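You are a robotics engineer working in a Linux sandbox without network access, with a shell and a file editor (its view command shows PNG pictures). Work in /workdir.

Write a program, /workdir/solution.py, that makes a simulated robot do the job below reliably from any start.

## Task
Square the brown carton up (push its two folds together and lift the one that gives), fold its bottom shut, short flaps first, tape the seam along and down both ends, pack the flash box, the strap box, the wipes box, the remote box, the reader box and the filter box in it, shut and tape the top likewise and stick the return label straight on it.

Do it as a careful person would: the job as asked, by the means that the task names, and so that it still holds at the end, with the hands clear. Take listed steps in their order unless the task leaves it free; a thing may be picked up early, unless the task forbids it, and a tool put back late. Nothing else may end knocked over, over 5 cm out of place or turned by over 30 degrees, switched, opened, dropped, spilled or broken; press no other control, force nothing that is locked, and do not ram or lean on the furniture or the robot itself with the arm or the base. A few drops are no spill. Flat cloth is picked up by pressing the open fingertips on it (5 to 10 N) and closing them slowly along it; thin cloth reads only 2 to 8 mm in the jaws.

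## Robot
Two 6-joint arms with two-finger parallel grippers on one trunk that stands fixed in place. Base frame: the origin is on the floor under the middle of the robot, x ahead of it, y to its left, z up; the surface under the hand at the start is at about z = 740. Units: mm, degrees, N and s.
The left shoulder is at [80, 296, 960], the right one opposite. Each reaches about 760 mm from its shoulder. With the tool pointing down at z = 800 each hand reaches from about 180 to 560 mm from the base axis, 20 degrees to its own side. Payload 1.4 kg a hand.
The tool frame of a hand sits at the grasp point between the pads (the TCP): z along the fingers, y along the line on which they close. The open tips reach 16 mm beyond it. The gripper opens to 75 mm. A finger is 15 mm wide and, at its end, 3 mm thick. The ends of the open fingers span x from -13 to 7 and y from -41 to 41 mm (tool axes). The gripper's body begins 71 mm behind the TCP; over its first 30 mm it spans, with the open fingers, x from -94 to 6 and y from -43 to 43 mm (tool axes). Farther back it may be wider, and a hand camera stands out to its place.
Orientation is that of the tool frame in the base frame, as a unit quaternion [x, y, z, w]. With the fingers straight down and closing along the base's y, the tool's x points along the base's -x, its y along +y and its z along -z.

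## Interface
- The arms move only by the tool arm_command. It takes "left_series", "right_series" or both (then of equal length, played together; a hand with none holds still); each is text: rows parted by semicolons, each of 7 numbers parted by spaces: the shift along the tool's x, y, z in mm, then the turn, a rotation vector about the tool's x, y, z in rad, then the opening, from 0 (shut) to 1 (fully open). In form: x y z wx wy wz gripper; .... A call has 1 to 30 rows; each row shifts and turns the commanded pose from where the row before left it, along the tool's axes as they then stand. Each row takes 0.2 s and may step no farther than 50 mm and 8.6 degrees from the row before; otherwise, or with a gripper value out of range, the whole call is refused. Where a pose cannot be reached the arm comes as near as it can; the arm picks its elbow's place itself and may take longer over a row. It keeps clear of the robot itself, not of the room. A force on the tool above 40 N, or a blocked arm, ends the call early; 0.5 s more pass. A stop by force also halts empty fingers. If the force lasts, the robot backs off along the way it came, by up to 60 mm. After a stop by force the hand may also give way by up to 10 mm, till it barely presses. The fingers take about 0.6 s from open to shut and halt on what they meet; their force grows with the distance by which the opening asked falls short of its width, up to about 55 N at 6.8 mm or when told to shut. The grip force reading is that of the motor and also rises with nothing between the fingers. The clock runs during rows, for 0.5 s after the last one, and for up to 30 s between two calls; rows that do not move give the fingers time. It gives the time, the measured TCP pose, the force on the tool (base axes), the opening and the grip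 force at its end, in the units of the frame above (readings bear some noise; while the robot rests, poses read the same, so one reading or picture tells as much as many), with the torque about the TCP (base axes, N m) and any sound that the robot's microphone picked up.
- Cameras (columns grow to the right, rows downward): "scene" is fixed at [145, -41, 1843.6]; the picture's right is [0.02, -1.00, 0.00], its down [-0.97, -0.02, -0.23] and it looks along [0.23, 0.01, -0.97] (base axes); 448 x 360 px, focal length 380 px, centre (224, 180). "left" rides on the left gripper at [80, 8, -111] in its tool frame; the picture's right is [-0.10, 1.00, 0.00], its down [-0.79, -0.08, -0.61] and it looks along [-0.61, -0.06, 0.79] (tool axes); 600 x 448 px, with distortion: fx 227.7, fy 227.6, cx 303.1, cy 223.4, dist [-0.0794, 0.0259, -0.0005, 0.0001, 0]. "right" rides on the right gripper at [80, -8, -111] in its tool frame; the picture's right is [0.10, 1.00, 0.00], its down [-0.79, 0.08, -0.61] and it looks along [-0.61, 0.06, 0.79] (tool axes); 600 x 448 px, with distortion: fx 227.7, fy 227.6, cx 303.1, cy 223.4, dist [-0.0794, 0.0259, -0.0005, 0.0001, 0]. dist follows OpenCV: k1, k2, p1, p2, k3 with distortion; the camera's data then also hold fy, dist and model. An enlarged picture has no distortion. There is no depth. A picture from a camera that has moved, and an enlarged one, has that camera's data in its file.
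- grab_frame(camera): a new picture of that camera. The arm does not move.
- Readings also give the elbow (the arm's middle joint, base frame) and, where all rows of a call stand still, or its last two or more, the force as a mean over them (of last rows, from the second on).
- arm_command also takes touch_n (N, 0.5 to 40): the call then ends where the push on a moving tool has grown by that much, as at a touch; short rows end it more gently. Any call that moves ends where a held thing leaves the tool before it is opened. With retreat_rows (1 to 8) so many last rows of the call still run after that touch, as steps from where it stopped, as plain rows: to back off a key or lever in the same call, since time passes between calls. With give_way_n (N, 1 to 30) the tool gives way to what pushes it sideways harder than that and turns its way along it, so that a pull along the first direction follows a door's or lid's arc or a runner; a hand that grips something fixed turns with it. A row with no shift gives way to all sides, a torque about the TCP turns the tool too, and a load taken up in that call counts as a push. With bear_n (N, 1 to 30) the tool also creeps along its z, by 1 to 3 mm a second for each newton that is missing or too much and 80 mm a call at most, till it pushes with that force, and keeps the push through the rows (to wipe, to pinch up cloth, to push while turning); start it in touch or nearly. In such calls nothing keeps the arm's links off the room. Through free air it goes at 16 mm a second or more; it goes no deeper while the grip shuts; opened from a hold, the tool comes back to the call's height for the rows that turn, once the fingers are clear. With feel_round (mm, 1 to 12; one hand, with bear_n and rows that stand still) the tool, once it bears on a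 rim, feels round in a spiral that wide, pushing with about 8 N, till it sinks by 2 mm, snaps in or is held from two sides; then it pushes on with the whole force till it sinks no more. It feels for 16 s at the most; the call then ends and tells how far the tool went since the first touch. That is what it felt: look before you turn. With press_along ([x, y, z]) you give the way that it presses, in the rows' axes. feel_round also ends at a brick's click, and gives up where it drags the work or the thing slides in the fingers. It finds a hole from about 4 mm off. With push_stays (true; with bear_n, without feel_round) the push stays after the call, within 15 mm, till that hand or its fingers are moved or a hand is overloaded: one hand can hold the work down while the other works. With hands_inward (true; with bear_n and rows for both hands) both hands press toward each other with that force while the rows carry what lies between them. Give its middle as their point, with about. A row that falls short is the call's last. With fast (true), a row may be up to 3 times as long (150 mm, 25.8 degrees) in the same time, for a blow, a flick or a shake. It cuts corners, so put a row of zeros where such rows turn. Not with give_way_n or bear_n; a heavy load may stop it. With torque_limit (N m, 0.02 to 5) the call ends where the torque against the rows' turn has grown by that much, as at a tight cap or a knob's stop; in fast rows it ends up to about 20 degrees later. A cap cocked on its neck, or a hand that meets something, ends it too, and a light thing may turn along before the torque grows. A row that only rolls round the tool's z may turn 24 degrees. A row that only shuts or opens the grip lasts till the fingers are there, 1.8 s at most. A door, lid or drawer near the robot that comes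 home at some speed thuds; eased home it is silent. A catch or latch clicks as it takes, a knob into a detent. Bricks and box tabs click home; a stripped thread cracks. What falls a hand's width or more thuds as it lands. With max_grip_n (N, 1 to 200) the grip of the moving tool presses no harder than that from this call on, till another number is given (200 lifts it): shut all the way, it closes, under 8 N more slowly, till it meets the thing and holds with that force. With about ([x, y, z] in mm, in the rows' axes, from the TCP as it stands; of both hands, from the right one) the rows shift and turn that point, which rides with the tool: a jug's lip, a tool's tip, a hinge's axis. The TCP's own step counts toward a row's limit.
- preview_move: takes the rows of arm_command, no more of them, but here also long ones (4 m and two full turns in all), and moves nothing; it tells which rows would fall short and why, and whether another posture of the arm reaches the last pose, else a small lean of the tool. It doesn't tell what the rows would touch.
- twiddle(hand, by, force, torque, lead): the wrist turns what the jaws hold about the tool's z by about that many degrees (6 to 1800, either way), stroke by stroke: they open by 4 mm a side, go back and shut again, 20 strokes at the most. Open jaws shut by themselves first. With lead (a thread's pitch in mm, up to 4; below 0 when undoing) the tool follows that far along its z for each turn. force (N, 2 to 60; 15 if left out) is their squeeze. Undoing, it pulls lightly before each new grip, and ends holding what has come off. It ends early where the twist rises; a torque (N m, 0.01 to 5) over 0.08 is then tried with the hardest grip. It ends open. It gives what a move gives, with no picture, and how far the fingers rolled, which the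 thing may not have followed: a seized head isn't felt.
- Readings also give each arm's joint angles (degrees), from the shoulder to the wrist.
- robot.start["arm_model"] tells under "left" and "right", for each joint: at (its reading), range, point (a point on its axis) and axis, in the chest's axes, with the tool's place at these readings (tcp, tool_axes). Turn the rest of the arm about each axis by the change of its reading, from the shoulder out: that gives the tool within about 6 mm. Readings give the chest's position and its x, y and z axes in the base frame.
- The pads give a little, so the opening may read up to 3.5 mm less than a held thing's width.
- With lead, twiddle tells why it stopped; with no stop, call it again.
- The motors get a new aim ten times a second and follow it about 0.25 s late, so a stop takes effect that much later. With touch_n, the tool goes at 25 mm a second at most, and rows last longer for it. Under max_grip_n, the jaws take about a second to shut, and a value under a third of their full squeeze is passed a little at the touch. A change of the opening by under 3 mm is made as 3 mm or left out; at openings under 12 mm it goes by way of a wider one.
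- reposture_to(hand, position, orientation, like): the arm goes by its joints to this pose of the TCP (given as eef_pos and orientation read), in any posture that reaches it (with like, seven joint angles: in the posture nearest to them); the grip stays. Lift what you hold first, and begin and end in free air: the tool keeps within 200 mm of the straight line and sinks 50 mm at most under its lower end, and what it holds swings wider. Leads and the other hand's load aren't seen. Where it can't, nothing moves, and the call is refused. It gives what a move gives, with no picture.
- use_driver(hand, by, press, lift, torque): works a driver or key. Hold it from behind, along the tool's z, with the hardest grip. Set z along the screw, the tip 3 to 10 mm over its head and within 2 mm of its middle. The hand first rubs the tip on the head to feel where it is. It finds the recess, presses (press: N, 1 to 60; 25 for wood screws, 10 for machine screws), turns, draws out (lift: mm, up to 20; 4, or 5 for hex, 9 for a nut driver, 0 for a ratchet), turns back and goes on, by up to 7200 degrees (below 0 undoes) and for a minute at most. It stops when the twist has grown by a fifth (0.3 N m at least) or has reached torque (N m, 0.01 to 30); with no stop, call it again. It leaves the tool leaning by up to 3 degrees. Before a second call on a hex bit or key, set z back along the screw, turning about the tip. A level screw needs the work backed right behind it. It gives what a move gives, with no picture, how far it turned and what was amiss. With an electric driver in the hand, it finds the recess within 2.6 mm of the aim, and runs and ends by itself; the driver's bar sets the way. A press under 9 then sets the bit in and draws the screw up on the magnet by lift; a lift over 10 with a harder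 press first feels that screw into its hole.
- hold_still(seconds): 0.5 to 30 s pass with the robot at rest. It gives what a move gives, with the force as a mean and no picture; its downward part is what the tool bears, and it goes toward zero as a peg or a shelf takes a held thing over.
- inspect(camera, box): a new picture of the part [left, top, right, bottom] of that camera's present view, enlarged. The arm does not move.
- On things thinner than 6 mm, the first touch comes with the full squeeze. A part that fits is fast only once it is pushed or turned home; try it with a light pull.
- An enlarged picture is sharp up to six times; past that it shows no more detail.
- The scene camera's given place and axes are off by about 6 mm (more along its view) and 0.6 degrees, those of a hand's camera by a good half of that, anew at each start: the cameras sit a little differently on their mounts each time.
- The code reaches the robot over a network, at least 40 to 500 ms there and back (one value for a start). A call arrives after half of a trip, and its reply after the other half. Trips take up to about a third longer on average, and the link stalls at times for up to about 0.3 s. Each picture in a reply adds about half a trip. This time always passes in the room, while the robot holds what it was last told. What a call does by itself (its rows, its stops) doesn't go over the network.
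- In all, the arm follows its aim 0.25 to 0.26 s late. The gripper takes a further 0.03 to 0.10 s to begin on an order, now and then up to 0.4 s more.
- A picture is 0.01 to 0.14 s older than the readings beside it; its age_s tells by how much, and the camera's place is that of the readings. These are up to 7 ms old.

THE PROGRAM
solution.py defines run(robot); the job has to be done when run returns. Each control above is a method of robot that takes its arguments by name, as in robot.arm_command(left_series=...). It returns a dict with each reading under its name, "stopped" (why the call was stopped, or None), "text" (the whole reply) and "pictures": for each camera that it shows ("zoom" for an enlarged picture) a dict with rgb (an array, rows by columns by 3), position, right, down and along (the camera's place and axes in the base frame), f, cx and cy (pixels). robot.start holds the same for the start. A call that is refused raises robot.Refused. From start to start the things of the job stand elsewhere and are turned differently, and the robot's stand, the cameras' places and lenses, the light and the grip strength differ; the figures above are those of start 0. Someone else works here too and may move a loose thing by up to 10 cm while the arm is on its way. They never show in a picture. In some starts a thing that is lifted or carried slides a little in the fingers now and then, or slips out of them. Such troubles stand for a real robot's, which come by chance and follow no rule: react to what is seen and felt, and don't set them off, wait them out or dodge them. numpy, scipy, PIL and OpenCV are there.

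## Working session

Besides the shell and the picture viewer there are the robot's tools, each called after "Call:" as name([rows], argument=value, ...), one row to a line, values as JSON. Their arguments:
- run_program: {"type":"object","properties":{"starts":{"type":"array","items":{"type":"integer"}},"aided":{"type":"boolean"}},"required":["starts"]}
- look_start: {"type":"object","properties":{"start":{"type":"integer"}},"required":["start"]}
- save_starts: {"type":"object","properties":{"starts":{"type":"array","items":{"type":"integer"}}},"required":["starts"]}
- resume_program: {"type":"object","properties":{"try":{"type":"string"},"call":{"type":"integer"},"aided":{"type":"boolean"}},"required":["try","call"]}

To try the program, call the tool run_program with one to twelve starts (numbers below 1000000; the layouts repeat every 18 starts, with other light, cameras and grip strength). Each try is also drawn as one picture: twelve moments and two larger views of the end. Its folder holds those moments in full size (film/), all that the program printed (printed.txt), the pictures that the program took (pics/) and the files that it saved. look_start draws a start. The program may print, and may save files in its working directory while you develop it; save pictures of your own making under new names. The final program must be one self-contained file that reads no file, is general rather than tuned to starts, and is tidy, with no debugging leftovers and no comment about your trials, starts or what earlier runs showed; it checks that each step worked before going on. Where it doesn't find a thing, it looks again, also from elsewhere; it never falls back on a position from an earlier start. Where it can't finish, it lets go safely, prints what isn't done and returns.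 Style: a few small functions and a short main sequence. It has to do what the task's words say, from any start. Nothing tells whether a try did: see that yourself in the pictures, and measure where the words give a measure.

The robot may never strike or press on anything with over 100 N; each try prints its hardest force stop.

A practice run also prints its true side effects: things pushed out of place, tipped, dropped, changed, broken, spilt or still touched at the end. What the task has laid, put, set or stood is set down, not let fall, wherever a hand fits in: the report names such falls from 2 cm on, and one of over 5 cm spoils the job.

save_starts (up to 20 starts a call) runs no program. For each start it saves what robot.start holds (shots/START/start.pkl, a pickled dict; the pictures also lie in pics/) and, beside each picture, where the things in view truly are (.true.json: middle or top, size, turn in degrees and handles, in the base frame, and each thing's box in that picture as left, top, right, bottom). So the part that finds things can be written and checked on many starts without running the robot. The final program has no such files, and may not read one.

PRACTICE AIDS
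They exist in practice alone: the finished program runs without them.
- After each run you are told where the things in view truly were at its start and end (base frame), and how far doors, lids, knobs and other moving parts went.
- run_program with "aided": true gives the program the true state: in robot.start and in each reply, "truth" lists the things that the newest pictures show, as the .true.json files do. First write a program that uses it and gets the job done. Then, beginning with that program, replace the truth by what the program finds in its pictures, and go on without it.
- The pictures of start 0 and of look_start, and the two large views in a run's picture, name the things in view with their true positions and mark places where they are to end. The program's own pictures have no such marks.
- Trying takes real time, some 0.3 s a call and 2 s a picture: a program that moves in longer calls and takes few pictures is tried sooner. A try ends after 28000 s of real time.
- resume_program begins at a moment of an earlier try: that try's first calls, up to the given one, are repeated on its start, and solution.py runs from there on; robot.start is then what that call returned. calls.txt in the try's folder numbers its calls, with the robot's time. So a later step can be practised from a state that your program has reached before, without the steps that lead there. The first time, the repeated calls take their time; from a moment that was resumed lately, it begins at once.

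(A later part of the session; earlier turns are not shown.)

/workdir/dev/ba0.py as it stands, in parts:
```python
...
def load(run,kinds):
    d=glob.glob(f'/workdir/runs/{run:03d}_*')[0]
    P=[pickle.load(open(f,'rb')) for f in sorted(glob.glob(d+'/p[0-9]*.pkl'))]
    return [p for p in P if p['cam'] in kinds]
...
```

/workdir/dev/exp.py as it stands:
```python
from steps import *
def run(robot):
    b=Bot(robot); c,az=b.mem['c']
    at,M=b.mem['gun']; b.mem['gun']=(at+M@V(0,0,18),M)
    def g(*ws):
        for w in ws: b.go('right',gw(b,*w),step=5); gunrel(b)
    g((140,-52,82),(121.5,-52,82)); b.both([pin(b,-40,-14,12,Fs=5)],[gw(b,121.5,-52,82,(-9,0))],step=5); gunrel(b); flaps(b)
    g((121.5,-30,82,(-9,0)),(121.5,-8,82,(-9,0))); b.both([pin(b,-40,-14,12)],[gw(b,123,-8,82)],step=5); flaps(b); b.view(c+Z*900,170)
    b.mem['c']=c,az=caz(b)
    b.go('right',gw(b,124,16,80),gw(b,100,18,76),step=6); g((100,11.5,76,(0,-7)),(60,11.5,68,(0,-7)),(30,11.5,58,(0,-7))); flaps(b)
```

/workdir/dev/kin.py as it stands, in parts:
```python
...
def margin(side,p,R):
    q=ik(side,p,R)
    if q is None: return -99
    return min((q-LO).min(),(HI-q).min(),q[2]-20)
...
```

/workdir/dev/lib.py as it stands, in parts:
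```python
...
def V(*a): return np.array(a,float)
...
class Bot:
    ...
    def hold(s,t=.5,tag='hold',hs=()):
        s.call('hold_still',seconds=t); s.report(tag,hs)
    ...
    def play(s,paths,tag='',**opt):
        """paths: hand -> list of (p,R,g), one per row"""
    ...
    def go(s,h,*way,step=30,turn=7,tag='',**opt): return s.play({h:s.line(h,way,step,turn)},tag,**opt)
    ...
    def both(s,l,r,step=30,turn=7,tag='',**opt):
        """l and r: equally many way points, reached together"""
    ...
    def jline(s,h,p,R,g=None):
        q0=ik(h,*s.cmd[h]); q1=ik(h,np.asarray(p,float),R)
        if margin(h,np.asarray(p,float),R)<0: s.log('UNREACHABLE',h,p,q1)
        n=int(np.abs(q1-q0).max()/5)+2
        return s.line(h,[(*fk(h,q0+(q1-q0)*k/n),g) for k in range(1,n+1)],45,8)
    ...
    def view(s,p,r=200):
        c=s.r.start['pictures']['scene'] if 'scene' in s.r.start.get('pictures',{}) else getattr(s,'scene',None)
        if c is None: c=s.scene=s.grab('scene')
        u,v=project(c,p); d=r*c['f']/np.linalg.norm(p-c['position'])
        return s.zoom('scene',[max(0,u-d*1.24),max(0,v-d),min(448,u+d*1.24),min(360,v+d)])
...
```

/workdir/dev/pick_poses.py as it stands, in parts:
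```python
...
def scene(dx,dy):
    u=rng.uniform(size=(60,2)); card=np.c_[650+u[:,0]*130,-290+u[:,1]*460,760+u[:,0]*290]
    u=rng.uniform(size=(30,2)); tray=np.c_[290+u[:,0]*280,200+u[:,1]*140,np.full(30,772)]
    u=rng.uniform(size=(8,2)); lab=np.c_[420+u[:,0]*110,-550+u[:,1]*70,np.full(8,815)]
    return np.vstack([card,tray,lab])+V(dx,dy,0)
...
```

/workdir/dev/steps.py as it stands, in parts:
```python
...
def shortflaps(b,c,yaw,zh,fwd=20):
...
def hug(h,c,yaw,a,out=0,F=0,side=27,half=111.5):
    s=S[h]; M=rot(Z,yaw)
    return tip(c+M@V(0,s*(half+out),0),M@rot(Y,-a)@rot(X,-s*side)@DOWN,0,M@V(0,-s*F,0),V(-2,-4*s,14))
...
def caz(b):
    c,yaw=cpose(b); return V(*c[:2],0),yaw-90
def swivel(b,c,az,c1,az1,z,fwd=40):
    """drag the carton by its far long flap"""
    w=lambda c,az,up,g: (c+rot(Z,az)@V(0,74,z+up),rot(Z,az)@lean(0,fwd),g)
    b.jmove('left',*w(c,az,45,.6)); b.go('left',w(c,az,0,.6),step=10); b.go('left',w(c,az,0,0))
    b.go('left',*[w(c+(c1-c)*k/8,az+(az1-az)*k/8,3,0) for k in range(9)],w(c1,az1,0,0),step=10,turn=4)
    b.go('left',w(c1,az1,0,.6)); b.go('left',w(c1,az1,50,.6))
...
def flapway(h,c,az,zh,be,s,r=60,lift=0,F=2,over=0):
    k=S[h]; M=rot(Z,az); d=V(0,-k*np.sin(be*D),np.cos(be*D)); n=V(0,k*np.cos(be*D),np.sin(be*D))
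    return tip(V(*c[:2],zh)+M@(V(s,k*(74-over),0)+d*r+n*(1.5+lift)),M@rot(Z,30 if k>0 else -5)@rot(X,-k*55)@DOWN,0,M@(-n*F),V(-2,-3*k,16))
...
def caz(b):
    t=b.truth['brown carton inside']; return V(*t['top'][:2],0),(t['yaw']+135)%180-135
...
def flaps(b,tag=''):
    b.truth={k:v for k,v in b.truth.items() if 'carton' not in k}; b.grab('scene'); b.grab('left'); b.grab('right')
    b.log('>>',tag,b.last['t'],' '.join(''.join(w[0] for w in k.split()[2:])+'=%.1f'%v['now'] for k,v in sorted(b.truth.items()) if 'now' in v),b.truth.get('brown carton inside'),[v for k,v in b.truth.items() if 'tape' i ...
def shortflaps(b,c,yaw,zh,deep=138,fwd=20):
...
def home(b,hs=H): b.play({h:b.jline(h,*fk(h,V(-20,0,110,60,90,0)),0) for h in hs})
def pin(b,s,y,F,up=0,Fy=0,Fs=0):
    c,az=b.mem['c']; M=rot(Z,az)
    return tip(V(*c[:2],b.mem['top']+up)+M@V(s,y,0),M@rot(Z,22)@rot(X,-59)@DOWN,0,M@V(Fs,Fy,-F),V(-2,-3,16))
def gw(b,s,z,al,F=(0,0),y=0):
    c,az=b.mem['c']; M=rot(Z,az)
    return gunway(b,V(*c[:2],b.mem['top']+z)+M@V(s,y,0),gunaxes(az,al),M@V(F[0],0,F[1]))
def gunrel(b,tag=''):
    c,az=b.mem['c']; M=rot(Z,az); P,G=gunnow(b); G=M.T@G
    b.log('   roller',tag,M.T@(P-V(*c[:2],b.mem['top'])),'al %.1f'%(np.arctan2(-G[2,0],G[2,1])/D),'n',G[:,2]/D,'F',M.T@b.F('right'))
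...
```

View /workdir/start0/pics/000_scene.png

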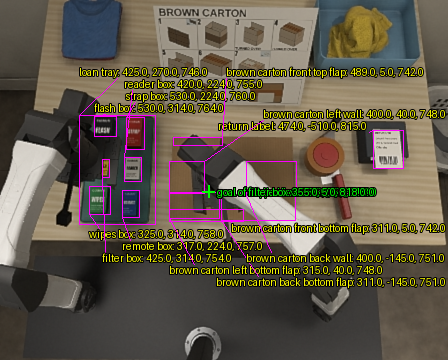

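```bash
cd /workdir; cat dev/calib.py; cat dev/dry.py; cat tools/l tools/s tools/pm.py; ls shots/0 shots/0/pics; python3 -c "
import json,glob
for f in glob.glob('shots/0/pics/*scene.true.json'):
    d=json.load(open(f))
    for t in d['things']: print(t)
"
```

```text
import cv2, scipy.sparse as sp
from lib import *
def rectify(c,o,ex,ey,w,h):
    G=o+np.arange(w)[None,:,None]*ex+np.arange(h)[:,None,None]*ey
    uv=project(c,G).astype('float32'); z=(G-c['position'])@c['along']
    H,W=c['rgb'].shape[:2]
    ok=(z>30)&(uv[...,0]>3)&(uv[...,0]<W-4)&(uv[...,1]>3)&(uv[...,1]<H-4)
    uv[~ok]=-9
    return cv2.remap(c['rgb'],uv[...,0],uv[...,1],cv2.INTER_LINEAR),ok,uv
def features(c,hand):
    sift=cv2.SIFT_create(nfeatures=1200,contrastThreshold=0.02); out=[]
    for pl in [(V(900,720,760),V(0,-1,0),V(-1,0,0),1400,700),(V(850,550,1100),V(0,-1,0),unit(V(-.45,0,-.89)),900,450)]:
        im,ok,uv=rectify(c,*pl)
        if hand: ok&=uv[...,1]<.66*c['rgb'].shape[0]+2.2*np.maximum(abs(uv[...,0]-300)-135,0)
        if ok.sum()<5000: out.append(None); continue
        g=cv2.cvtColor(im,cv2.COLOR_RGB2GRAY); g=np.clip(g*(128/np.median(g[ok])),0,255).astype('uint8')
        k,d=sift.detectAndCompute(g,cv2.erode(ok.astype('uint8'),np.ones((9,9))))
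        if len(k)<10: out.append(None); continue
        xy=np.array([a.pt for a in k]); r=pl[0]+xy[:,:1]*pl[1]+xy[:,1:]*pl[2]-c['position']
        out.append((r/np.linalg.norm(r,axis=1)[:,None],d,xy))
    return out
def matches(P):
    F=[features(c,c['hand']) for c in P]; bf=cv2.BFMatcher(); I=[];J=[];A=[];B=[]
    for i in range(len(P)):
        for j in range(i):
            if not(P[i]['hand'] or P[j]['hand']): continue
            for a,b in zip(F[i],F[j]):
                if a is None or b is None: continue
                m=np.array([(x.queryIdx,x.trainIdx) for x,y in bf.knnMatch(a[1],b[1],k=2) if x.distance<.72*y.distance])
                if len(m)<9: continue
                H,inl=cv2.findHomography(a[2][m[:,0]],b[2][m[:,1]],cv2.RANSAC,5)
                if H is None or inl.sum()<9: continue
                m=m[inl.ravel()>0]; m=m[::len(m)//30+1]
                if np.median(np.linalg.norm(a[2][m[:,0]]-b[2][m[:,1]],axis=1))>300: continue
                I+=[i]*len(m);J+=[j]*len(m);A.append(a[0][m[:,0]]);B.append(b[0][m[:,1]])
    return np.array(I),np.array(J),np.vstack(A),np.vstack(B)
def solve(P,M):
    I,J,A,B=M; N=len(P); dot=lambda a,b:np.sum(a*b,1)
    def poses(th):
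        cal=dict(scene=th[:6],left=th[6:18],right=th[18:30])
        T=[camfix(cal,c) for c in P]
        return np.array([t[0] for t in T]),np.array([t[1] for t in T])
    sig=np.r_[[5,5,8,.6,.6,.6],([3,3,3,.35,.35,.35]+[.7,.7,1,2.5,2.5,2.5])*2]
    S=np.r_[sig,np.concatenate([[.6]*3+[.08]*3 if c['hand'] else [.01]*3+[.001]*3 for c in P])]**-2
    x=np.zeros(len(S))
    for fs in(60,40,20,12,8,5,3,2,1,1,1):
        c0,R0=poses(x[:30]); e=x[30:].reshape(N,6); c=c0+e[:,:3]; R=Rot.from_rotvec(e[:,3:]*D).as_matrix()@R0
        a=np.einsum('nij,nj->ni',R[I],A);b=np.einsum('nij,nj->ni',R[J],B); n=np.cross(a,b); d=c[J]-c[I]
        ga=np.cross(a,np.cross(b,d)); gb=np.cross(b,np.cross(d,a))
        s=np.sqrt(dot(ga,ga)+dot(gb,gb))[:,None]/1000; r=dot(d,n)/s[:,0]
        gd=n/s-r[:,None]*d/dot(d,d)[:,None]
        cols=np.hstack([I[:,None]*6+np.arange(6),J[:,None]*6+np.arange(6)])
        Jm=sp.csr_matrix((np.hstack([-gd,ga/s*D,gd,gb/s*D]).ravel(),(np.repeat(np.arange(len(I)),12),cols.ravel())),shape=(len(I),6*N))
        w=1/(1+(r/fs)**2)/fs**2/2; G=[]
        for step in np.eye(30)*1e-3:
            c1,R1=poses(x[:30]+step); G.append(np.hstack([c1-c0,Rot.from_matrix(R1@R0.transpose(0,2,1)).as_rotvec()/D]).ravel()*1e3)
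        G=np.hstack([np.array(G).T,np.eye(6*N)]); H=G.T@(Jm.T@sp.diags(w)@Jm).toarray()@G+np.diag(S)
        x-=np.linalg.solve(H,G.T@(Jm.T@(w*r))+x*S)
    return dict(scene=x[:6],left=x[6:18],right=x[18:30]),np.median(abs(r)),np.linalg.inv(H)[:30,:30]
VIEWS={'left':[[-14,1,140,-1,36,-54],[45,14,141,-62,136,-35],[42,20,117,-17,104,15],[39,9,144,-32,131,81],[-28,20,127,-4,41,82],[57,43,60,64,144,-80],[33,50,75,79,134,-73],[28,34,47,69,75,24],[-24,33,76,67,62,37]],
 'right':[[-10,22,132,-35,40,54],[19,20,122,-22,43,-24],[14,8,140,-21,52,-92],[52,43,123,-64,127,-85],[34,8,132,-17,143,34],[56,49,38,80,141,-78],[54,56,38,79,127,-34],[21,47,51,76,44,103],[-27,45,63,66,55,-5]]}
VIEWS['left']=[VIEWS['left'][i] for i in(0,4,3,2,1,5,6,7,8)]
PARK=V(-60,-10,110,70,90,0)
def calibrate(b):
    b.play({h:b.jline(h,*fk(h,PARK),0) for h in VIEWS})
    P=[b.view(V(x,y,770),190) for x in(420,720) for y in(380,20,-340)]
    for h in VIEWS:
        for q in VIEWS[h]:
            b.jmove(h,*fk(h,V(*q))); b.hold(.5); P.append(b.zoom(h,[70,0,530,343]))
        b.jmove(h,*fk(h,PARK))
    P=[dict(c,**c['raw']) for c in P]
    M=matches(P); cal,r,C=solve(P,M); pickle.dump((P,M),open('cal.pk','wb'))
    b.log('cal',cal,r,len(M[0]))
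    return cal
"""dry.py run call: plays exp.run on ideal arms from a saved state, to catch errors and reach faults"""
import sys,os; from lib import *
import lib
run,call=int(sys.argv[1]),int(sys.argv[2])
with open(glob.glob(f'/workdir/runs/{run:03d}_*/state.pk')[0],'rb') as f:
    while 1:
        k,st=pickle.load(f)
        if st['n']==call: break
class Fake:
    def __init__(s):
        s.p=dict(st['raw']); s.g=dict(st['grip']); s.t=k[0]; s.start=s.read(); s.start['left_eef_pos'],s.start['right_eef_pos']=k[1:]
    def read(s):
        r=dict(t=round(s.t,1),stopped=None)
        for h,(p,R) in s.p.items():
            q=ik(h,p,R); r.update({h+'_eef_pos':list(p),h+'_orientation':Rot.from_matrix(R).as_quat(),h+'_joint angles':list(np.insert(q,2,0)),h+'_wrist_force':[0,0,0.],h+'_gripper_width':75*s.g[h],h+'_grip_force':0})
        return r
    def arm_command(s,**k):
        for h in s.p:
            for row in k.get(h+'_series','').split(';'):
                if not row: continue
                v=V(*row.split()); p,R=s.p[h]; s.p[h]=(p+R@v[:3],R@Rot.from_rotvec(v[3:6]).as_matrix()); s.g[h]=v[6]; s.t+=.2
                assert np.linalg.norm(v[:3])<=50 and np.linalg.norm(v[3:6])<=8.6*D,('LONG ROW',h,v)
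        return s.read()
    def hold_still(s,**k): return s.read()
    def grab_frame(s,camera,**k):
        c=dict(position=V(0,0,1800),right=X,down=Y,along=-Z,f=300,cx=200,cy=200,rgb=None)
        return dict(pictures={camera:c,'zoom':c},truth=list(st['truth'].values()))
    inspect=grab_frame
os.makedirs('/tmp/dry',exist_ok=True); os.chdir('/tmp/dry')
import exp
try: exp.run(Fake())
finally: os.system("grep -E 'CLIP|UNREACH|argin' log.txt; grep '^#' log.txt | tail -1")
#!/bin/bash
d=$(ls -d /workdir/runs/* | tail -1); echo $d; cat $d/log.txt | sed 's/  */ /g; s/\[ /[/g; s/ \]/]/g' | cut -c1-${W:-260} | tail -${1:-100}
#!/bin/bash
W=250 /workdir/tools/l ${1:-40} | sed "s/{'name.*'top'//; s/'size.*138.0\], //" | sed 's/tip.*q\[[^]]*\]//' | grep -v '^#[0-9]* t=[0-9.]* [lrj ]*$'
#!/usr/bin/env python3
"""pm.py [-r run] [-c cols] [-s scale] [-k cam] [n ...]: montage of saved pictures of a run -> pics/m.png"""
import sys,glob,pickle,argparse,os
from PIL import Image, ImageDraw
a=argparse.ArgumentParser(); a.add_argument('-r');a.add_argument('-c',type=int,default=3);a.add_argument('-s',type=float,default=1);a.add_argument('-k');a.add_argument('-o',default='m');a.add_argument('-g',type=float,default=0.75);a.add_argument('n',nargs='*')
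a=a.parse_args()
if os.path.exists(f"/workdir/pics/{a.o}.png"): os.remove(f"/workdir/pics/{a.o}.png")
d=sorted(glob.glob('/workdir/runs/*'))[-1] if not a.r else glob.glob(f'/workdir/runs/{int(a.r):03d}_*')[0]
fs=sorted(glob.glob(d+'/p[0-9]*.pkl'),key=lambda f:int(os.path.basename(f)[1:].split('_')[0]))
num=lambda f:int(os.path.basename(f)[1:].split('_')[0])
if a.k: fs=[f for f in fs if any(f.endswith('_'+k+'.pkl') for k in a.k.split(','))]
if a.n:
    def ok(n):
        for s in a.n:
            if '-' in s:
                lo,hi=s.split('-')
                if int(lo)<=n<=int(hi): return True
            elif int(s)==n: return True
    fs=[f for f in fs if ok(num(f))]
import numpy as np
ims=[Image.fromarray((255*(pickle.load(open(f,'rb'))['rgb']/255.)**a.g).astype('uint8')) for f in fs]
H=int(360*a.s)
ims=[i.resize((int(i.width*H/i.height),H),Image.LANCZOS) for i in ims]
W=max(i.width for i in ims)
m=Image.new('RGB',(W*min(a.c,len(ims)),H*((len(ims)+a.c-1)//a.c))); dr=ImageDraw.Draw(m)
for k,i in enumerate(ims):
    xy=((k%a.c)*W,(k//a.c)*H); m.paste(i,xy); dr.text((xy[0]+2,xy[1]+2),os.path.basename(fs[k])[1:-4],fill=(0,255,255))
m.save(f'/workdir/pics/{a.o}.png'); print(d,m.size,len(ims))
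shots/0:
pics
start.pkl

shots/0/pics:
000_left.json
000_left.png
000_left.true.json
000_right.json
000_right.png
000_right.true.json
000_scene.json
000_scene.png
000_scene.true.json
{'name': 'brown carton', 'centre': [400.0, 5.0, 742.0], 'size': [220.0, 101.0, 4.0], 'yaw': -90.0, 'tilt': 0, 'foot_top_z': [740.0, 743.0]}
{'name': 'flash box', 'centre': [530.0, 314.0, 764.0], 'size': [52.0, 88.0, 40.0], 'yaw': -90.0, 'tilt': 0, 'foot_top_z': [744.0, 784.0], 'box': [94, 116, 116, 136]}
{'name': 'brown carton inside', 'top': [355.0, 5.0, 818.0], 'size': [208.0, 138.0], 'yaw': -90.0}
{'name': 'strap box', 'centre': [530.0, 224.0, 760.0], 'size': [44.0, 90.0, 32.0], 'yaw': -90.0, 'tilt': 0, 'foot_top_z': [744.0, 776.0], 'box': [126, 117, 144, 149]}
{'name': 'wipes box', 'centre': [325.0, 314.0, 758.0], 'size': [48.0, 76.0, 28.0], 'yaw': -90.0, 'tilt': 0, 'foot_top_z': [744.0, 772.0], 'box': [89, 186, 110, 214]}
{'name': 'remote box', 'centre': [317.0, 224.0, 757.0], 'size': [40.0, 74.0, 26.0], 'yaw': -90.0, 'tilt': 0, 'foot_top_z': [744.0, 770.0], 'box': [122, 190, 139, 217]}
{'name': 'reader box', 'centre': [420.0, 224.0, 755.0], 'size': [42.0, 66.0, 22.0], 'yaw': -90.0, 'tilt': 0, 'foot_top_z': [744.0, 766.0], 'box': [124, 157, 141, 181]}
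{'name': 'filter box', 'centre': [425.0, 314.0, 754.0], 'size': [54.0, 54.0, 20.0], 'yaw': -90.0, 'tilt': 0, 'foot_top_z': [744.0, 764.0], 'box': [102, 159, 109, 177]}
{'name': 'return label', 'centre': [474.0, -510.0, 815.0], 'size': [76.0, 114.0, 0.0], 'yaw': -90.0, 'tilt': 0, 'foot_top_z': [814.0, 816.0], 'box': [373, 130, 403, 168]}
{'name': 'brown carton front bottom flap', 'centre': [311.0, 5.0, 742.0], 'handles': [[281.0, 41.0, 742.0]], 'moves': 'turns', 'axis': [0.0, 1.0, 0.0], 'pivot': [349.0, 5.0, 742.0], 'now': 0.0, 'shut_open': [90.0, 0.0], 'box': [169, 209, 243, 221]}
{'name': 'brown carton left bottom flap', 'centre': [315.0, 40.0, 748.0], 'handles': [[285.0, 16.0, 749.0]], 'moves': 'turns', 'axis': [0.0, -1.0, 0.03], 'pivot': [353.0, 40.0, 748.0], 'now': 0.0, 'shut_open': [90.0, 0.0], 'box': [169, 192, 219, 218]}
{'name': 'brown carton back bottom flap', 'centre': [311.0, -145.0, 751.0], 'handles': [[281.0, -180.0, 751.0]], 'moves': 'turns', 'axis': [0.0, -1.0, 0.0], 'pivot': [349.0, -145.0, 751.0], 'now': 0.0, 'shut_open': [90.0, 0.0], 'box': [221, 195, 295, 220]}
{'name': 'brown carton left wall', 'centre': [400.0, 40.0, 748.0], 'moves': 'turns', 'axis': [-1.0, 0.0, 0.0], 'pivot': [400.0, -35.0, 749.0], 'now': 2.0, 'shut_open': [90.0, 0.0], 'box': [169, 161, 204, 193]}
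{'name': 'brown carton back wall', 'centre': [400.0, -145.0, 751.0], 'moves': 'turns', 'axis': [-1.0, 0.0, 0.0], 'pivot': [400.0, -255.0, 749.0], 'now': 178.0, 'shut_open': [90.0, 0.0], 'box': [246, 161, 296, 195]}
{'name': 'loan tray', 'centre': [425.0, 270.0, 746.0], 'size': [200.0, 330.0, 12.0], 'yaw': -90.0, 'tilt': 0, 'foot_top_z': [740.0, 752.0], 'box': [79, 115, 155, 224]}
{'name': 'brown carton front top flap', 'centre': [489.0, 5.0, 742.0], 'handles': [[519.0, 5.0, 742.0]], 'moves': 'turns', 'axis': [0.0, -1.0, 0.0], 'pivot': [451.0, 5.0, 742.0], 'now': 0.0, 'shut_open': [90.0, 0.0], 'box': [173, 137, 222, 145]}
```

```bash
cd /workdir; cat dev/scan2.py | head -30; cat > dev/exp.py <<'E'
from steps import *
def run(robot):
    b=Bot(robot); {140:stroke,58:jam}[b.n](b)
def jam(b):
    flaps(b); c,az=caz(b)
    shortflaps(b,c,az+90,913,deep=112); c,az=caz(b)
    swivel(b,c,az,V(455,20,0),-20,980,55); home(b); flaps(b); c,az=caz(b); zh=915.5
    b.play({h:b.jline(h,*flapway(h,c,az,zh,0,-15,r=100,lift=35,F=0)[:3]) for h in H})
    b.both(*[[flapway(h,c,az,zh,0,-15,r=62,lift=l,F=0) for l in(20,2)] for h in H],step=10); flaps(b,'touch')
    for be,F in((3,1),(6,2),(10,4),(14,8),(18,12),(22,16),(25,20),(28,25),(30,30)):
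        b.both(*[[flapway(h,c,az,zh,be,-15,r=60,F=F)] for h in H],step=8); b.hold(1.5); flaps(b,f'be{be} F{F}')
def stroke(b):
    c,az=b.mem['c']
    def g(*ws):
        for w in ws: b.go('right',gw(b,*w),step=5); gunrel(b)
    b.go('left',pin(b,-40,-14,0,up=4),pin(b,-40,50,0,up=12),pin(b,-20,50,0),pin(b,-20,50,12),step=8); flaps(b)
    g((-40,11.5,50,(0,-7)),(-100,11.5,42,(0,-7))); flaps(b)
    b.go('right',gw(b,-104,14,42),gw(b,-126,14,40),gw(b,-126,-14,38),step=6)
    b.both([pin(b,-20,50,20,Fs=-5)],[gw(b,-121.5,-14,38,(9,0))],step=5); gunrel(b)
    g((-121.5,-60,38,(9,0)),(-121.5,-60,52,(9,0)))
    b.both([pin(b,-20,50,12)],[gw(b,-140,-55,52)],step=5); g((-150,40,50)); flaps(b)
    b.go('left',pin(b,-20,50,0),pin(b,-20,100,0,up=60)); flaps(b); b.view(c+Z*900,170)
E
cd dev; python3 dry.py 73 140; python3 dry.py 54 58
```

```text
from lib import *
S={'left':1,'right':-1}
def pose(h,c,a,side,roll):
    s=S[h]; R=rot(Y,-a)@rot(X,-s*side)@DOWN@rot(Z,roll*s)
    return tip(c+V(0,s*113,0),R)[:2]
HULL=np.array([[x,y,z] for x,ys,z in((-94,43,-71),(6,43,-71),(-94,43,-101),(6,43,-101),(100,25,-91),(100,25,-131),(-84,40,-206),(-4,40,-206),(-84,40,-126),(-4,40,-126)) for y in(-ys,ys)],float)
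for side,roll in((27,0),(78,-90)):
    print('side',side,roll)
    for z in(790,815,840,865,890,920,950):
        row=''
        for x in(290,330,370,410,450,490):
            ok=[]
            for a in range(-70,100,5):
                p,R=pose('left',V(x,0,z),a,side,roll); q=ik('left',p,R)
                if q is None or margin('left',p,R)<4 or q[2]>165: continue
                P=p+HULL@R.T
                if (P[:,2]<np.where(P[:,1]>185,800,755)).any() or ((P[:,0]<165)&(P[:,2]<900)).any(): continue
                ok.append(a)
            row+=' %4d..%3d |'%(min(ok),max(ok)) if ok else '     --    |'
        print('  z',z,row)
#159 t=275.2  l tip[458.8 116.  975.4] e[ 0. -0.  0.] r[ 0. -0. -0.] F[0. 0. 0.] w0.0 q[ 3 33 80 54 31 18]  
UNREACHABLE left [ 533.9   25.3 1022.2] None
#78 t=131.7  r tip[ 317.6 -393.8  935.9] e[-0. -0.  0.] r[-0.  0.  0.] F[0. 0. 0.] w0.0 q[-21  -1 112  58  89   4]  Traceback (most recent call last):
  File "/workdir/dev/dry.py", line 31, in <module>
    try: exp.run(Fake())
         ~~~~~~~^^^^^^^^
  File "/workdir/dev/exp.py", line 3, in run
    b=Bot(robot); {140:stroke,58:jam}[b.n](b)
                  ~~~~~~~~~~~~~~~~~~~~~~~~^^^
  File "/workdir/dev/exp.py", line 8, in jam
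    b.play({h:b.jline(h,*flapway(h,c,az,zh,0,-15,r=100,lift=35,F=0)[:3]) for h in H})
              ~~~~~~~^^^^^^^^^^^^^^^^^^^^^^^^^^^^^^^^^^^^^^^^^^^^^^^^^^^
  File "/workdir/dev/lib.py", line 147, in jline
    n=int(np.abs(q1-q0).max()/5)+2
                 ~~^~~
TypeError: unsupported operand type(s) for -: 'NoneType' and 'float'
```

Call:
resume_program(try="073_start0", call=140, aided=true)

```text
start 0: the program ran to its end; ended at 285 s after 24 calls; force stops 0; side effects: rt gun is still touched; picture: runs/074_start0/film.png
truly, at the start (base frame, mm): brown carton middle [400.0, 5.0, 742.0], turned -90.0 degrees; flash box middle [530.0, 314.0, 764.0], turned -90.0 degrees; brown carton inside top [355.0, 5.0, 818.0], turned -90.0 degrees; strap box middle [530.0, 224.0, 760.0], turned -90.0 degrees; wipes box middle [325.0, 314.0, 758.0], turned -90.0 degrees; remote box middle [317.0, 224.0, 757.0], turned -90.0 degrees; reader box middle [420.0, 224.0, 755.0], turned -90.0 degrees; filter box middle [425.0, 314.0, 754.0], turned -90.0 degrees; return label middle [474.0, -510.0, 815.0], turned -90.0 degrees; brown carton front bottom flap middle [311.0, 5.0, 742.0], turned to 0.0 degrees (shut 90.0, open 0.0); brown carton left bottom flap middle [315.0, 40.0, 748.0], turned to 0.0 degrees (shut 90.0, open 0.0); brown carton back bottom flap middle [311.0, -145.0, 751.0], turned to 0.0 degrees (shut 90.0, open 0.0); brown carton left wall middle [400.0, 40.0, 748.0], turned to 2.0 degrees (shut 90.0, open 0.0); brown carton back wall middle [400.0, -145.0, 751.0], turned to 178.0 degrees (shut 90.0, open 0.0); loan tray middle [425.0, 270.0, 746.0], turned -90.0 degrees; brown carton front top flap middle [489.0, 5.0, 742.0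], turned to 0.0 degrees (shut 90.0, open 0.0)
truly, at the end (base frame, mm): brown carton middle [424.0, -56.0, 866.0], turned -18.0 degrees; flash box middle [530.0, 314.0, 764.0], turned -90.0 degrees; brown carton inside top [447.0, 17.0, 911.0], turned -18.0 degrees; strap box middle [530.0, 224.0, 760.0], turned -90.0 degrees; wipes box middle [325.0, 314.0, 758.0], turned -90.0 degrees; remote box middle [317.0, 224.0, 757.0], turned -90.0 degrees; reader box middle [420.0, 224.0, 755.0], turned -90.0 degrees; filter box middle [425.0, 314.0, 754.0], turned -90.0 degrees; return label middle [474.0, -510.0, 815.0], turned -90.0 degrees; red tape gun middle [256.0, 87.0, 1093.0], turned -19.0 degrees; brown carton back bottom flap middle [459.0, 54.0, 917.0], turned to 90.3 degrees (shut 90.0, open 0.0); brown carton back wall middle [471.0, 90.0, 866.0], turned to 89.9 degrees (shut 90.0, open 0.0); brown carton left bottom flap middle [377.0, 39.0, 913.0], turned to 90.0 degrees (shut 90.0, open 0.0); brown carton front bottom flap middle [436.0, -20.0, 917.0], turned to 90.2 degrees (shut 90.0, open 0.0); brown carton right bottom flap middle [517.0, -6.0, 913.0], turned to 90.0 degrees (shut 90.0, open 0.0); brown carton left wall middle [341.0, 51.0, 866.0], turned to 90.1 degrees (shut 90.0, open 0.0)
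truly, parts that move: brown carton front bottom flap turns from 90 (shut) to 0 (open) degrees: 0 at the start, 0 to 90.3 on the way, 90.2 at the end; brown carton left bottom flap turns from 90 (shut) to 0 (open) degrees: 0 at the start, 0 to 90.2 on the way, 90 at the end; brown carton back bottom flap turns from 90 (shut) to 0 (open) degrees: 0 at the start, 0 to 90.3 on the way, 90.3 at the end; brown carton left wall turns from 90 (shut) to 0 (open) degrees: 2 at the start, 2 to 90.3 on the way, 90.1 at the end; brown carton back wall turns from 90 (shut) to 0 (open) degrees: 178 at the start, 89.7 to 178 on the way, 89.9 at the end; brown carton front top flap turns from 90 (shut) to 0 (open) degrees: 0 at the start, 0 to 0.4 on the way, 0.4 at the end; brown carton right bottom flap turns from 90 (shut) to 0 (open) degrees: 90 at the start, 90 to 90.2 on the way, 90 at the end; brown carton left top flap turns from 90 (shut) to 0 (open) degrees: 0 at the start, 0 to 0 on the way, 0 at the end
```

Call:
resume_program(try="054_start0", call=58, aided=true)

```text
start 0: the program ran to its end; ended at 180 s after 73 calls; force stops 0; side effects: rt carton is still touched; rt carton back bottom is still touched; rt carton front bottom is still touched; picture: runs/075_start0/film.png
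truly, at the start (base frame, mm): brown carton middle [400.0, 5.0, 742.0], turned -90.0 degrees; flash box middle [530.0, 314.0, 764.0], turned -90.0 degrees; brown carton inside top [355.0, 5.0, 818.0], turned -90.0 degrees; strap box middle [530.0, 224.0, 760.0], turned -90.0 degrees; wipes box middle [325.0, 314.0, 758.0], turned -90.0 degrees; remote box middle [317.0, 224.0, 757.0], turned -90.0 degrees; reader box middle [420.0, 224.0, 755.0], turned -90.0 degrees; filter box middle [425.0, 314.0, 754.0], turned -90.0 degrees; return label middle [474.0, -510.0, 815.0], turned -90.0 degrees; brown carton front bottom flap middle [311.0, 5.0, 742.0], turned to 0.0 degrees (shut 90.0, open 0.0); brown carton left bottom flap middle [315.0, 40.0, 748.0], turned to 0.0 degrees (shut 90.0, open 0.0); brown carton back bottom flap middle [311.0, -145.0, 751.0], turned to 0.0 degrees (shut 90.0, open 0.0); brown carton left wall middle [400.0, 40.0, 748.0], turned to 2.0 degrees (shut 90.0, open 0.0); brown carton back wall middle [400.0, -145.0, 751.0], turned to 178.0 degrees (shut 90.0, open 0.0); loan tray middle [425.0, 270.0, 746.0], turned -90.0 degrees; brown carton front top flap middle [489.0, 5.0, 742.0], turned to 0.0 degrees (shut 90.0, open 0.0)
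truly, at the end (base frame, mm): brown carton middle [414.0, -55.0, 866.0], turned -21.0 degrees; flash box middle [530.0, 314.0, 764.0], turned -90.0 degrees; brown carton inside top [442.0, 16.0, 911.0], turned -21.0 degrees; strap box middle [530.0, 224.0, 760.0], turned -90.0 degrees; wipes box middle [325.0, 314.0, 758.0], turned -90.0 degrees; remote box middle [317.0, 224.0, 757.0], turned -90.0 degrees; reader box middle [420.0, 224.0, 755.0], turned -90.0 degrees; filter box middle [425.0, 314.0, 754.0], turned -90.0 degrees; return label middle [474.0, -510.0, 815.0], turned -90.0 degrees; brown carton back bottom flap middle [467.0, 82.0, 955.0], turned to 10.3 degrees (shut 90.0, open 0.0); brown carton front bottom flap middle [415.0, -55.0, 955.0], turned to 1.2 degrees (shut 90.0, open 0.0); brown carton back wall middle [469.0, 88.0, 866.0], turned to 90.1 degrees (shut 90.0, open 0.0); brown carton left bottom flap middle [372.0, 43.0, 923.0], turned to 74.9 degrees (shut 90.0, open 0.0); brown carton right bottom flap middle [512.0, -10.0, 923.0], turned to 74.8 degrees (shut 90.0, open 0.0); brown carton left wall middle [337.0, 56.0, 866.0], turned to 89.9 degrees (shut 90.0, open 0.0); brown carton front top flap middle [414.0, -56.0, 778.0], turned to -1.4 degrees (shut 90.0, open 0.0)
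truly, parts that move: brown carton front bottom flap turns from 90 (shut) to 0 (open) degrees: 0 at the start, 0 to 10.3 on the way, 1.2 at the end; brown carton left bottom flap turns from 90 (shut) to 0 (open) degrees: 0 at the start, 0 to 121.8 on the way, 74.9 at the end; brown carton back bottom flap turns from 90 (shut) to 0 (open) degrees: 0 at the start, 0 to 10.4 on the way, 10.3 at the end; brown carton left wall turns from 90 (shut) to 0 (open) degrees: 2 at the start, 2 to 135 on the way, 89.9 at the end; brown carton back wall turns from 90 (shut) to 0 (open) degrees: 178 at the start, 45 to 178 on the way, 90.1 at the end; brown carton front top flap turns from 90 (shut) to 0 (open) degrees: 0 at the start, -2.8 to 0.7 on the way, -1.4 at the end; brown carton left top flap turns from 90 (shut) to 0 (open) degrees: 0 at the start, 0 to 0 on the way, 0 at the end; brown carton back top flap turns from 90 (shut) to 0 (open) degrees: 0 at the start, -0.1 to 0.5 on the way, 0.1 at the end
```

```bash
cd /workdir; cat runs/074_start0/log.txt | sed 's/  */ /g' | sed "s/{'name.*'top'//; s/tip.*q\[[^]]*\]//" | cut -c1-200 | grep -v '^#[0-9]* t=[0-9.]* [lrj ]*$'; echo; W=230 tools/l 48 | sed "s/{'name.*'top'//; s/'size.*138.0\], //; s/ r\[[^]]*\]//; s/w0.*//" | grep -v ' hold\| j '
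```

```text
resumed from /workdir/runs/073_start0/state.pk 140
>> 253.6 bbf=90.3 btf=0.9 bw=89.9 fbf=90.3 ftf=0.4 lbf=90.2 ltf=0.0 lw=90.1 : [447.0, 17.0, 911.0], 'size': [208.0, 138.0], 'yaw': -18.0} []
#145 t=259.0 r  {'heard': 'rip, rip'}
 roller [-37.1 2.9 11.3] al 50.6 n [ -0.6 -57.3 -0.5] F [0.9 0.1 2.6]
#146 t=263.1 r  {'heard': 'rip, rip'}
 roller [-98.3 2.9 12.6] al 42.9 n [ -0.3 -57.3 -1. ] F [1. 0.7 2.6]
>> 263.1 bbf=90.3 bw=89.9 fbf=90.3 lbf=90.2 lw=90.1 rbf=90.2 : [447.0, 17.0, 911.0], 'size': [208.0, 138.0], 'yaw': -18.0} []
#151 t=269.2 l  {'heard': 'rip'}
#151 t=269.2 r  {'heard': 'rip'}
 roller [-116.9 1.6 -7.7] al 37.7 n [ -0.9 -57.3 -1. ] F [-9.6 0.2 -4.1]
#152 t=271.9 r  {'heard': 'rip'}
 roller [-117.2 6.9 -49.4] al 37.8 n [ -0.7 -57.3 -2.1] F [-8.5 -0. -2.4]
#153 t=274.7 r  {'heard': 'snap'}
 roller [-115.8 8.8 -51.6] al 50.0 n [ 0.8 -57.3 -1.1] F [-9.3 -0.7 -3.5]
 roller [-152.6 6.8 37.3] al 51.2 n [ 0. -57.3 -1.1] F [ 0.2 -0.7 -5.1]
>> 280.8 bbf=90.3 bw=89.9 fbf=90.2 lbf=90.1 lw=90.1 rbf=90.2 : [447.0, 17.0, 911.0], 'size': [208.0, 138.0], 'yaw': -18.0} []
>> 283.8 bbf=90.3 bw=89.9 fbf=90.2 lbf=90.0 lw=90.1 rbf=90.0 : [447.0, 17.0, 911.0], 'size': [208.0, 138.0], 'yaw': -18.0} []

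/workdir/runs/075_start0
#63 t=98.6 l tip[409. 55.3 890.8] e[-2. 4.2 -0.2] F[-0.9 -0.1 2.5] 
#63 t=98.6 r tip[415.7 -56.8 893.8] e[2.6 -3.7 2.7] F[0.3 -0.5 2.6] 
>> 108.4 bbf=0.0 bw=91.3 fbf=0.4 ftf=0.4 lbf=121.8 ltf=0.0 lw=88.7 rbf=119.5 rtf=-0.0 rw=88.7 None []
[np.float64(112.92153256085015), np.float64(109.95269258196734)]
#68 t=114.1 l tip[411.5 47.2 1033.3] e[0.4 0.3 -1.2] F[-0.9 0.6 -0.7] 
#68 t=114.1 r tip[415.4 -48.1 1035.5] e[2.4 0.8 0.9] F[-0.7 -0.4 -2.3] 
>> 114.1 bbf=0.0 bw=91.3 fbf=0.4 lbf=74.0 ltf=0.0 lw=88.7 rbf=72.5 rtf=-0.0 rw=88.7 : [412.0, -3.0, 911.0], 'yaw': -89.0} []
#73 t=118.9 l tip[485.6 -18.6 970.4] e[-0.6 -1.8 -1.3] F[3.2 -0.7 1.3] w45.6 q[25 36 68 44 42 -47] 
#74 t=120.3 l tip[486.6 -17.3 969.3] e[0.3 -0.5 -2.5] F[-0.6 0.9 -0.6] w2.7 q[24 36 69 44 42 -47] 
#75 t=126.4 l tip[492.5 84.9 969.9] e[-1.8 0.6 -1.8] F[-0.8 0.7 1.7] w2.7 q[29 8 112 6 97 8] 
#76 t=128.2 l tip[492.7 85.2 970.1] e[-1.7 0.8 -1.6] F[0. 0.1 -0.1] w45.6 q[29 8 112 6 97 8] 
#77 t=129.4 l tip[495.6 82.8 1016.8] e[1.2 -1.5 -5.] F[-0.2 -0.3 -0.2] w45.6 q[29 7 103 16 97 8] 
#78 t=135.4 l tip[318.4 393.1 935.5] e[0.8 -0.8 -0.4] F[-0.6 -0.6 -0.1] 
#78 t=135.4 r tip[320.2 -390.8 934.4] e[2.7 2.8 -1.5] F[1.1 -0.4 0.9] 
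>> 135.4 bbf=0.5 bw=92.6 fbf=0.3 lbf=73.8 lw=87.4 : [441.0, 18.0, 911.0], 'yaw': -21.0} []
#82 t=139.6 l tip[466.2 129. 1010.5] e[-0.3 1.5 -1.9] F[-1.6 -0.6 -0.6] 
#82 t=139.6 r tip[391.2 -81.6 1010.] e[4.2 -0.9 -2.4] F[2.5 0.1 0.9] 
#83 t=141.7 l tip[457.7 98.3 970.7] e[3. 1.6 -3.8] F[1.3 0.2 -0.4] 
#83 t=141.7 r tip[397.9 -50.4 972.4] e[-0.8 -0.6 -2.] F[-0.7 -2.4 0.1] 
>> touch 141.7 bbf=1.4 bw=92.3 fbf=1.5 ftf=0.7 lbf=73.8 lw=87.7 rbf=72.4 rw=87.7 : [438.0, 14.0, 911.0], 'yaw': -19.0} []
#87 t=143.8 l tip[456.3 96.1 968.] e[3.4 4.2 -4.3] F[-2.3 2.4 -0.7] 
#87 t=143.8 r tip[400.5 -48.2 969.5] e[-0.1 -3.1 -2.8] F[-1.6 -2.6 0.3] 
>> be3 F1 145.9 bbf=3.8 bw=91.6 fbf=4.1 ftf=0.7 lbf=73.8 lw=88.4 rbf=72.4 : [439.0, 14.0, 911.0], 'yaw': -19.0} []
#92 t=147.7 l tip[456.4 93.8 968.5] e[4.6 4.8 -3.6] F[0.9 3.9 0.4] 
#92 t=147.7 r tip[402.5 -45.2 970.1] e[0.7 -3. -2.1] F[-3.1 -5.5 -0.2] 
>> be6 F2 149.8 bbf=6.6 bw=90.8 fbf=7.2 ftf=0.7 lbf=73.8 lw=89.2 rbf=72.4 : [440.0, 14.0, 911.0], 'yaw': -20.0} []
#97 t=151.7 l tip[456.2 91. 966.9] e[5.8 5.8 -4.9] F[2.8 7.2 0.7] 
#97 t=151.7 r tip[403.4 -43.7 968.3] e[0.1 -5.4 -3.4] F[-3. -7.4 0.7] 
>> be10 F4 153.9 bbf=8.7 bw=90.2 fbf=9.3 ftf=0.7 lbf=73.8 lw=89.8 rbf=72.6 : [441.0, 14.0, 911.0], 'yaw': -20.0} []
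#102 t=155.9 l tip[457.3 90. 966.1] e[8.1 8.6 -4.8] F[0.8 8.9 1.2] 
#102 t=155.9 r tip[404.4 -43.7 962.] e[-0.3 -8.9 -8.6] F[-3.6 -11. 2.2] 
>> be14 F8 158.1 bbf=9.2 bw=90.1 fbf=9.4 ftf=0.2 lbf=73.8 lw=89.9 rbf=73.0 : [441.0, 14.0, 911.0], 'yaw': -20.0} []
#107 t=160.1 l tip[458.5 89.9 962.2] e[10.5 12. -7.4] F[5.4 15.4 4.6] 
#107 t=160.1 r tip[404.6 -41.7 960.7] e[-1.6 -10.7 -8.8] F[-7.9 -16.4 4.3] 
>> be18 F12 162.3 bbf=9.7 bw=90.1 fbf=9.7 ftf=-0.8 lbf=73.8 lw=89.9 rbf=73.5 : [442.0, 16.0, 911.0], 'yaw': -20.0} []
#112 t=164.3 l tip[458.3 90.4 959.8] e[11.6 16. -8.3] F[5.7 19.6 6.5] 
#112 t=164.3 r tip[404.9 -40.2 957.] e[-2.6 -12.8 -10.9] F[-7.6 -19.5 6.5] 
>> be22 F16 166.6 bbf=10.1 bw=90.1 fbf=10.0 ftf=-1.9 lbf=74.1 lw=89.9 rbf=74.0 : [442.0, 17.0, 911.0], 'yaw': -20.0} []
#117 t=168.5 l tip[459.3 91.1 954.4] e[13.5 19.2 -12.2] F[6.1 22.7 7.6] 
#117 t=168.5 r tip[404.8 -40.3 948.7] e[-3.6 -15.4 -17.7] F[-8.7 -22.7 7.4] 
>> be25 F20 170.9 bbf=10.4 bw=90.1 fbf=10.3 ftf=-2.8 lbf=74.5 lw=89.9 rbf=74.5 : [443.0, 18.0, 911.0], 'yaw': -20.0} []
#122 t=172.9 l tip[461.3 91.5 938.7] e[16.2 21.6 -26.] F[7.2 23.5 8.3] 
#122 t=172.9 r tip[402.4 -43.5 928.8] e[-6.9 -20.3 -35.4] F[-7.2 -24.3 7.2] 
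>> be28 F25 175.1 bbf=10.4 bw=90.1 fbf=10.1 ftf=-2.4 lbf=74.8 lw=89.9 rbf=74.7 : [442.0, 18.0, 911.0], 'yaw': -20.0} []
#127 t=177.1 l tip[460. 90.9 929.7] e[15.7 22.4 -33.7] F[8.6 26.2 9.2] 
#127 t=177.1 r tip[399.7 -45. 919.9] e[-10.1 -23.2 -42.9] F[-8.7 -27. 14.2] 
>> be30 F30 179.2 bbf=10.3 bw=90.1 fbf=1.2 ftf=-1.4 lbf=74.9 lw=89.9 rbf=74.8 : [442.0, 16.0, 911.0], 'yaw': -21.0} []
```

```bash
cd /workdir; python3 tools/pm.py -r 74 -c 2 -s 1.2 -k scenez,left 158-164
```

```text
/workdir/runs/074_start0 (1156, 432) 2
```

View /workdir/pics/m.png

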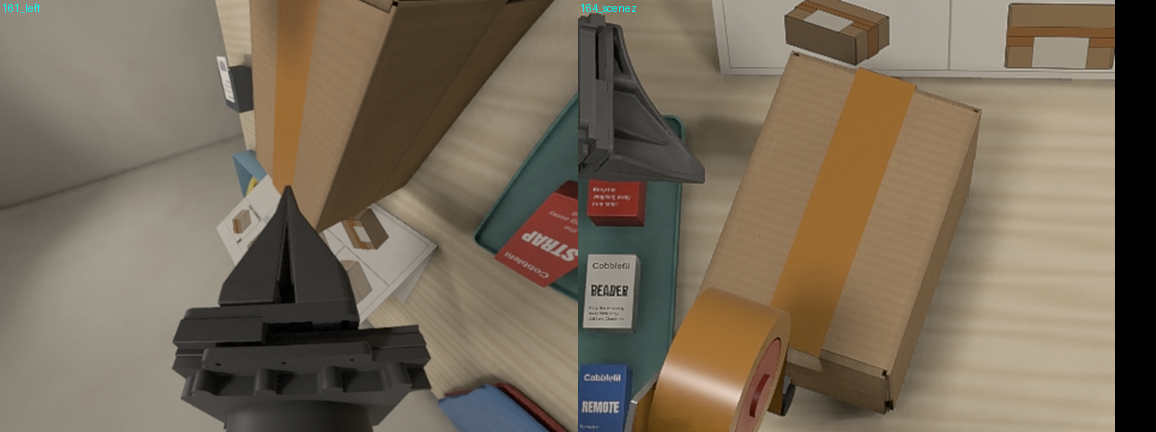

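```bash
cd /workdir; cat > dev/scan5.py <<'E'
from steps import *
HULL=np.array([[x,y,z] for x,ys,z in((-94,43,-71),(6,43,-71),(-94,43,-101),(6,43,-101),(100,25,-91),(100,25,-131),(-84,40,-206),(-4,40,-206),(-84,40,-126),(-4,40,-126)) for y in(-ys,ys)],float)
for yaw in(0,-20):
    print('yaw',yaw)
    for z in(790,815,840,865,890,920):
        row=''
        for x in(330,370,410,450,490):
            ok=[]
            for a in range(-70,100,5):
                good=True
                for h in H:
                    p,R=hug(h,V(x,10,z),yaw,a,half=76.5)[:2]; q=ik(h,p,R)
                    P=p+HULL@R.T
                    if q is None or margin(h,p,R)<4 or q[2]>165 or (P[:,2]<np.where(P[:,1]>185,795,755)).any() or ((P[:,0]<165)&(P[:,2]<900)).any(): good=False
                if good: ok.append(a)
            row+=' %4d..%3d |'%(min(ok),max(ok)) if ok else '     --    |'
        print('  z',z,row)
E
cd dev; python3 scan5.py; grep '^#' ../runs/074_start0/log.txt | tail -3 | cut -c1-150
```

```text
yaw 0
  z 790   -45.. 35 |  -35.. 50 |  -30.. 50 |  -20.. 50 |  -10.. 50 |
  z 815   -45.. 35 |  -35.. 65 |  -25.. 65 |  -20.. 65 |  -10.. 65 |
  z 840   -40.. 35 |  -35.. 65 |  -25.. 70 |  -15.. 75 |  -10.. 75 |
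  z 865   -35.. 40 |  -30.. 65 |  -20.. 75 |  -15.. 80 |   -5.. 80 |
  z 890   -35.. 50 |  -25.. 70 |  -20.. 80 |  -10.. 80 |   -5.. 85 |
  z 920   -30.. 60 |  -20.. 75 |  -15.. 85 |  -10.. 85 |    0.. 90 |
yaw -20
  z 790   -25..  5 |  -20.. 35 |  -10.. 35 |   -5.. 35 |    5.. 35 |
  z 815   -25.. 15 |  -15.. 45 |  -10.. 45 |    0.. 45 |   10.. 45 |
  z 840   -20.. 15 |  -15.. 55 |   -5.. 55 |    0.. 55 |   10.. 55 |
  z 865   -20.. 20 |  -10.. 70 |   -5.. 70 |    0.. 70 |   10.. 70 |
  z 890   -15.. 30 |  -10.. 80 |    0.. 80 |    5.. 85 |   15.. 85 |
  z 920   -10.. 45 |   -5.. 85 |    0.. 85 |   10.. 85 |   15.. 90 |
#154 t=276.2  r tip[ 242.2  121.8 1031.5] e[0.8 2.1 0.6] r[0.9 0.6 0.3] F[ 0.6 -0.8 -5.3] w21.8 q[ 73  -8 139 -30  99 -32]  
#155 t=280.8  r tip[ 228.3  127.7 1122.4] e[ 1.9  3.1 -0.4] r[1.4 0.8 0.1] F[ 0.  -0.7 -5.1] w21.8 q[ 77 -14 123  -9 103 -32]  
#159 t=283.8  l tip[458.5 115.  974.9] e[-0.2 -1.1 -0.4] r[ 0.3  0.1 -0.1] F[-1.   0.5 -1.2] w0.0 q[ 4 33 80 55 32 18]  
```

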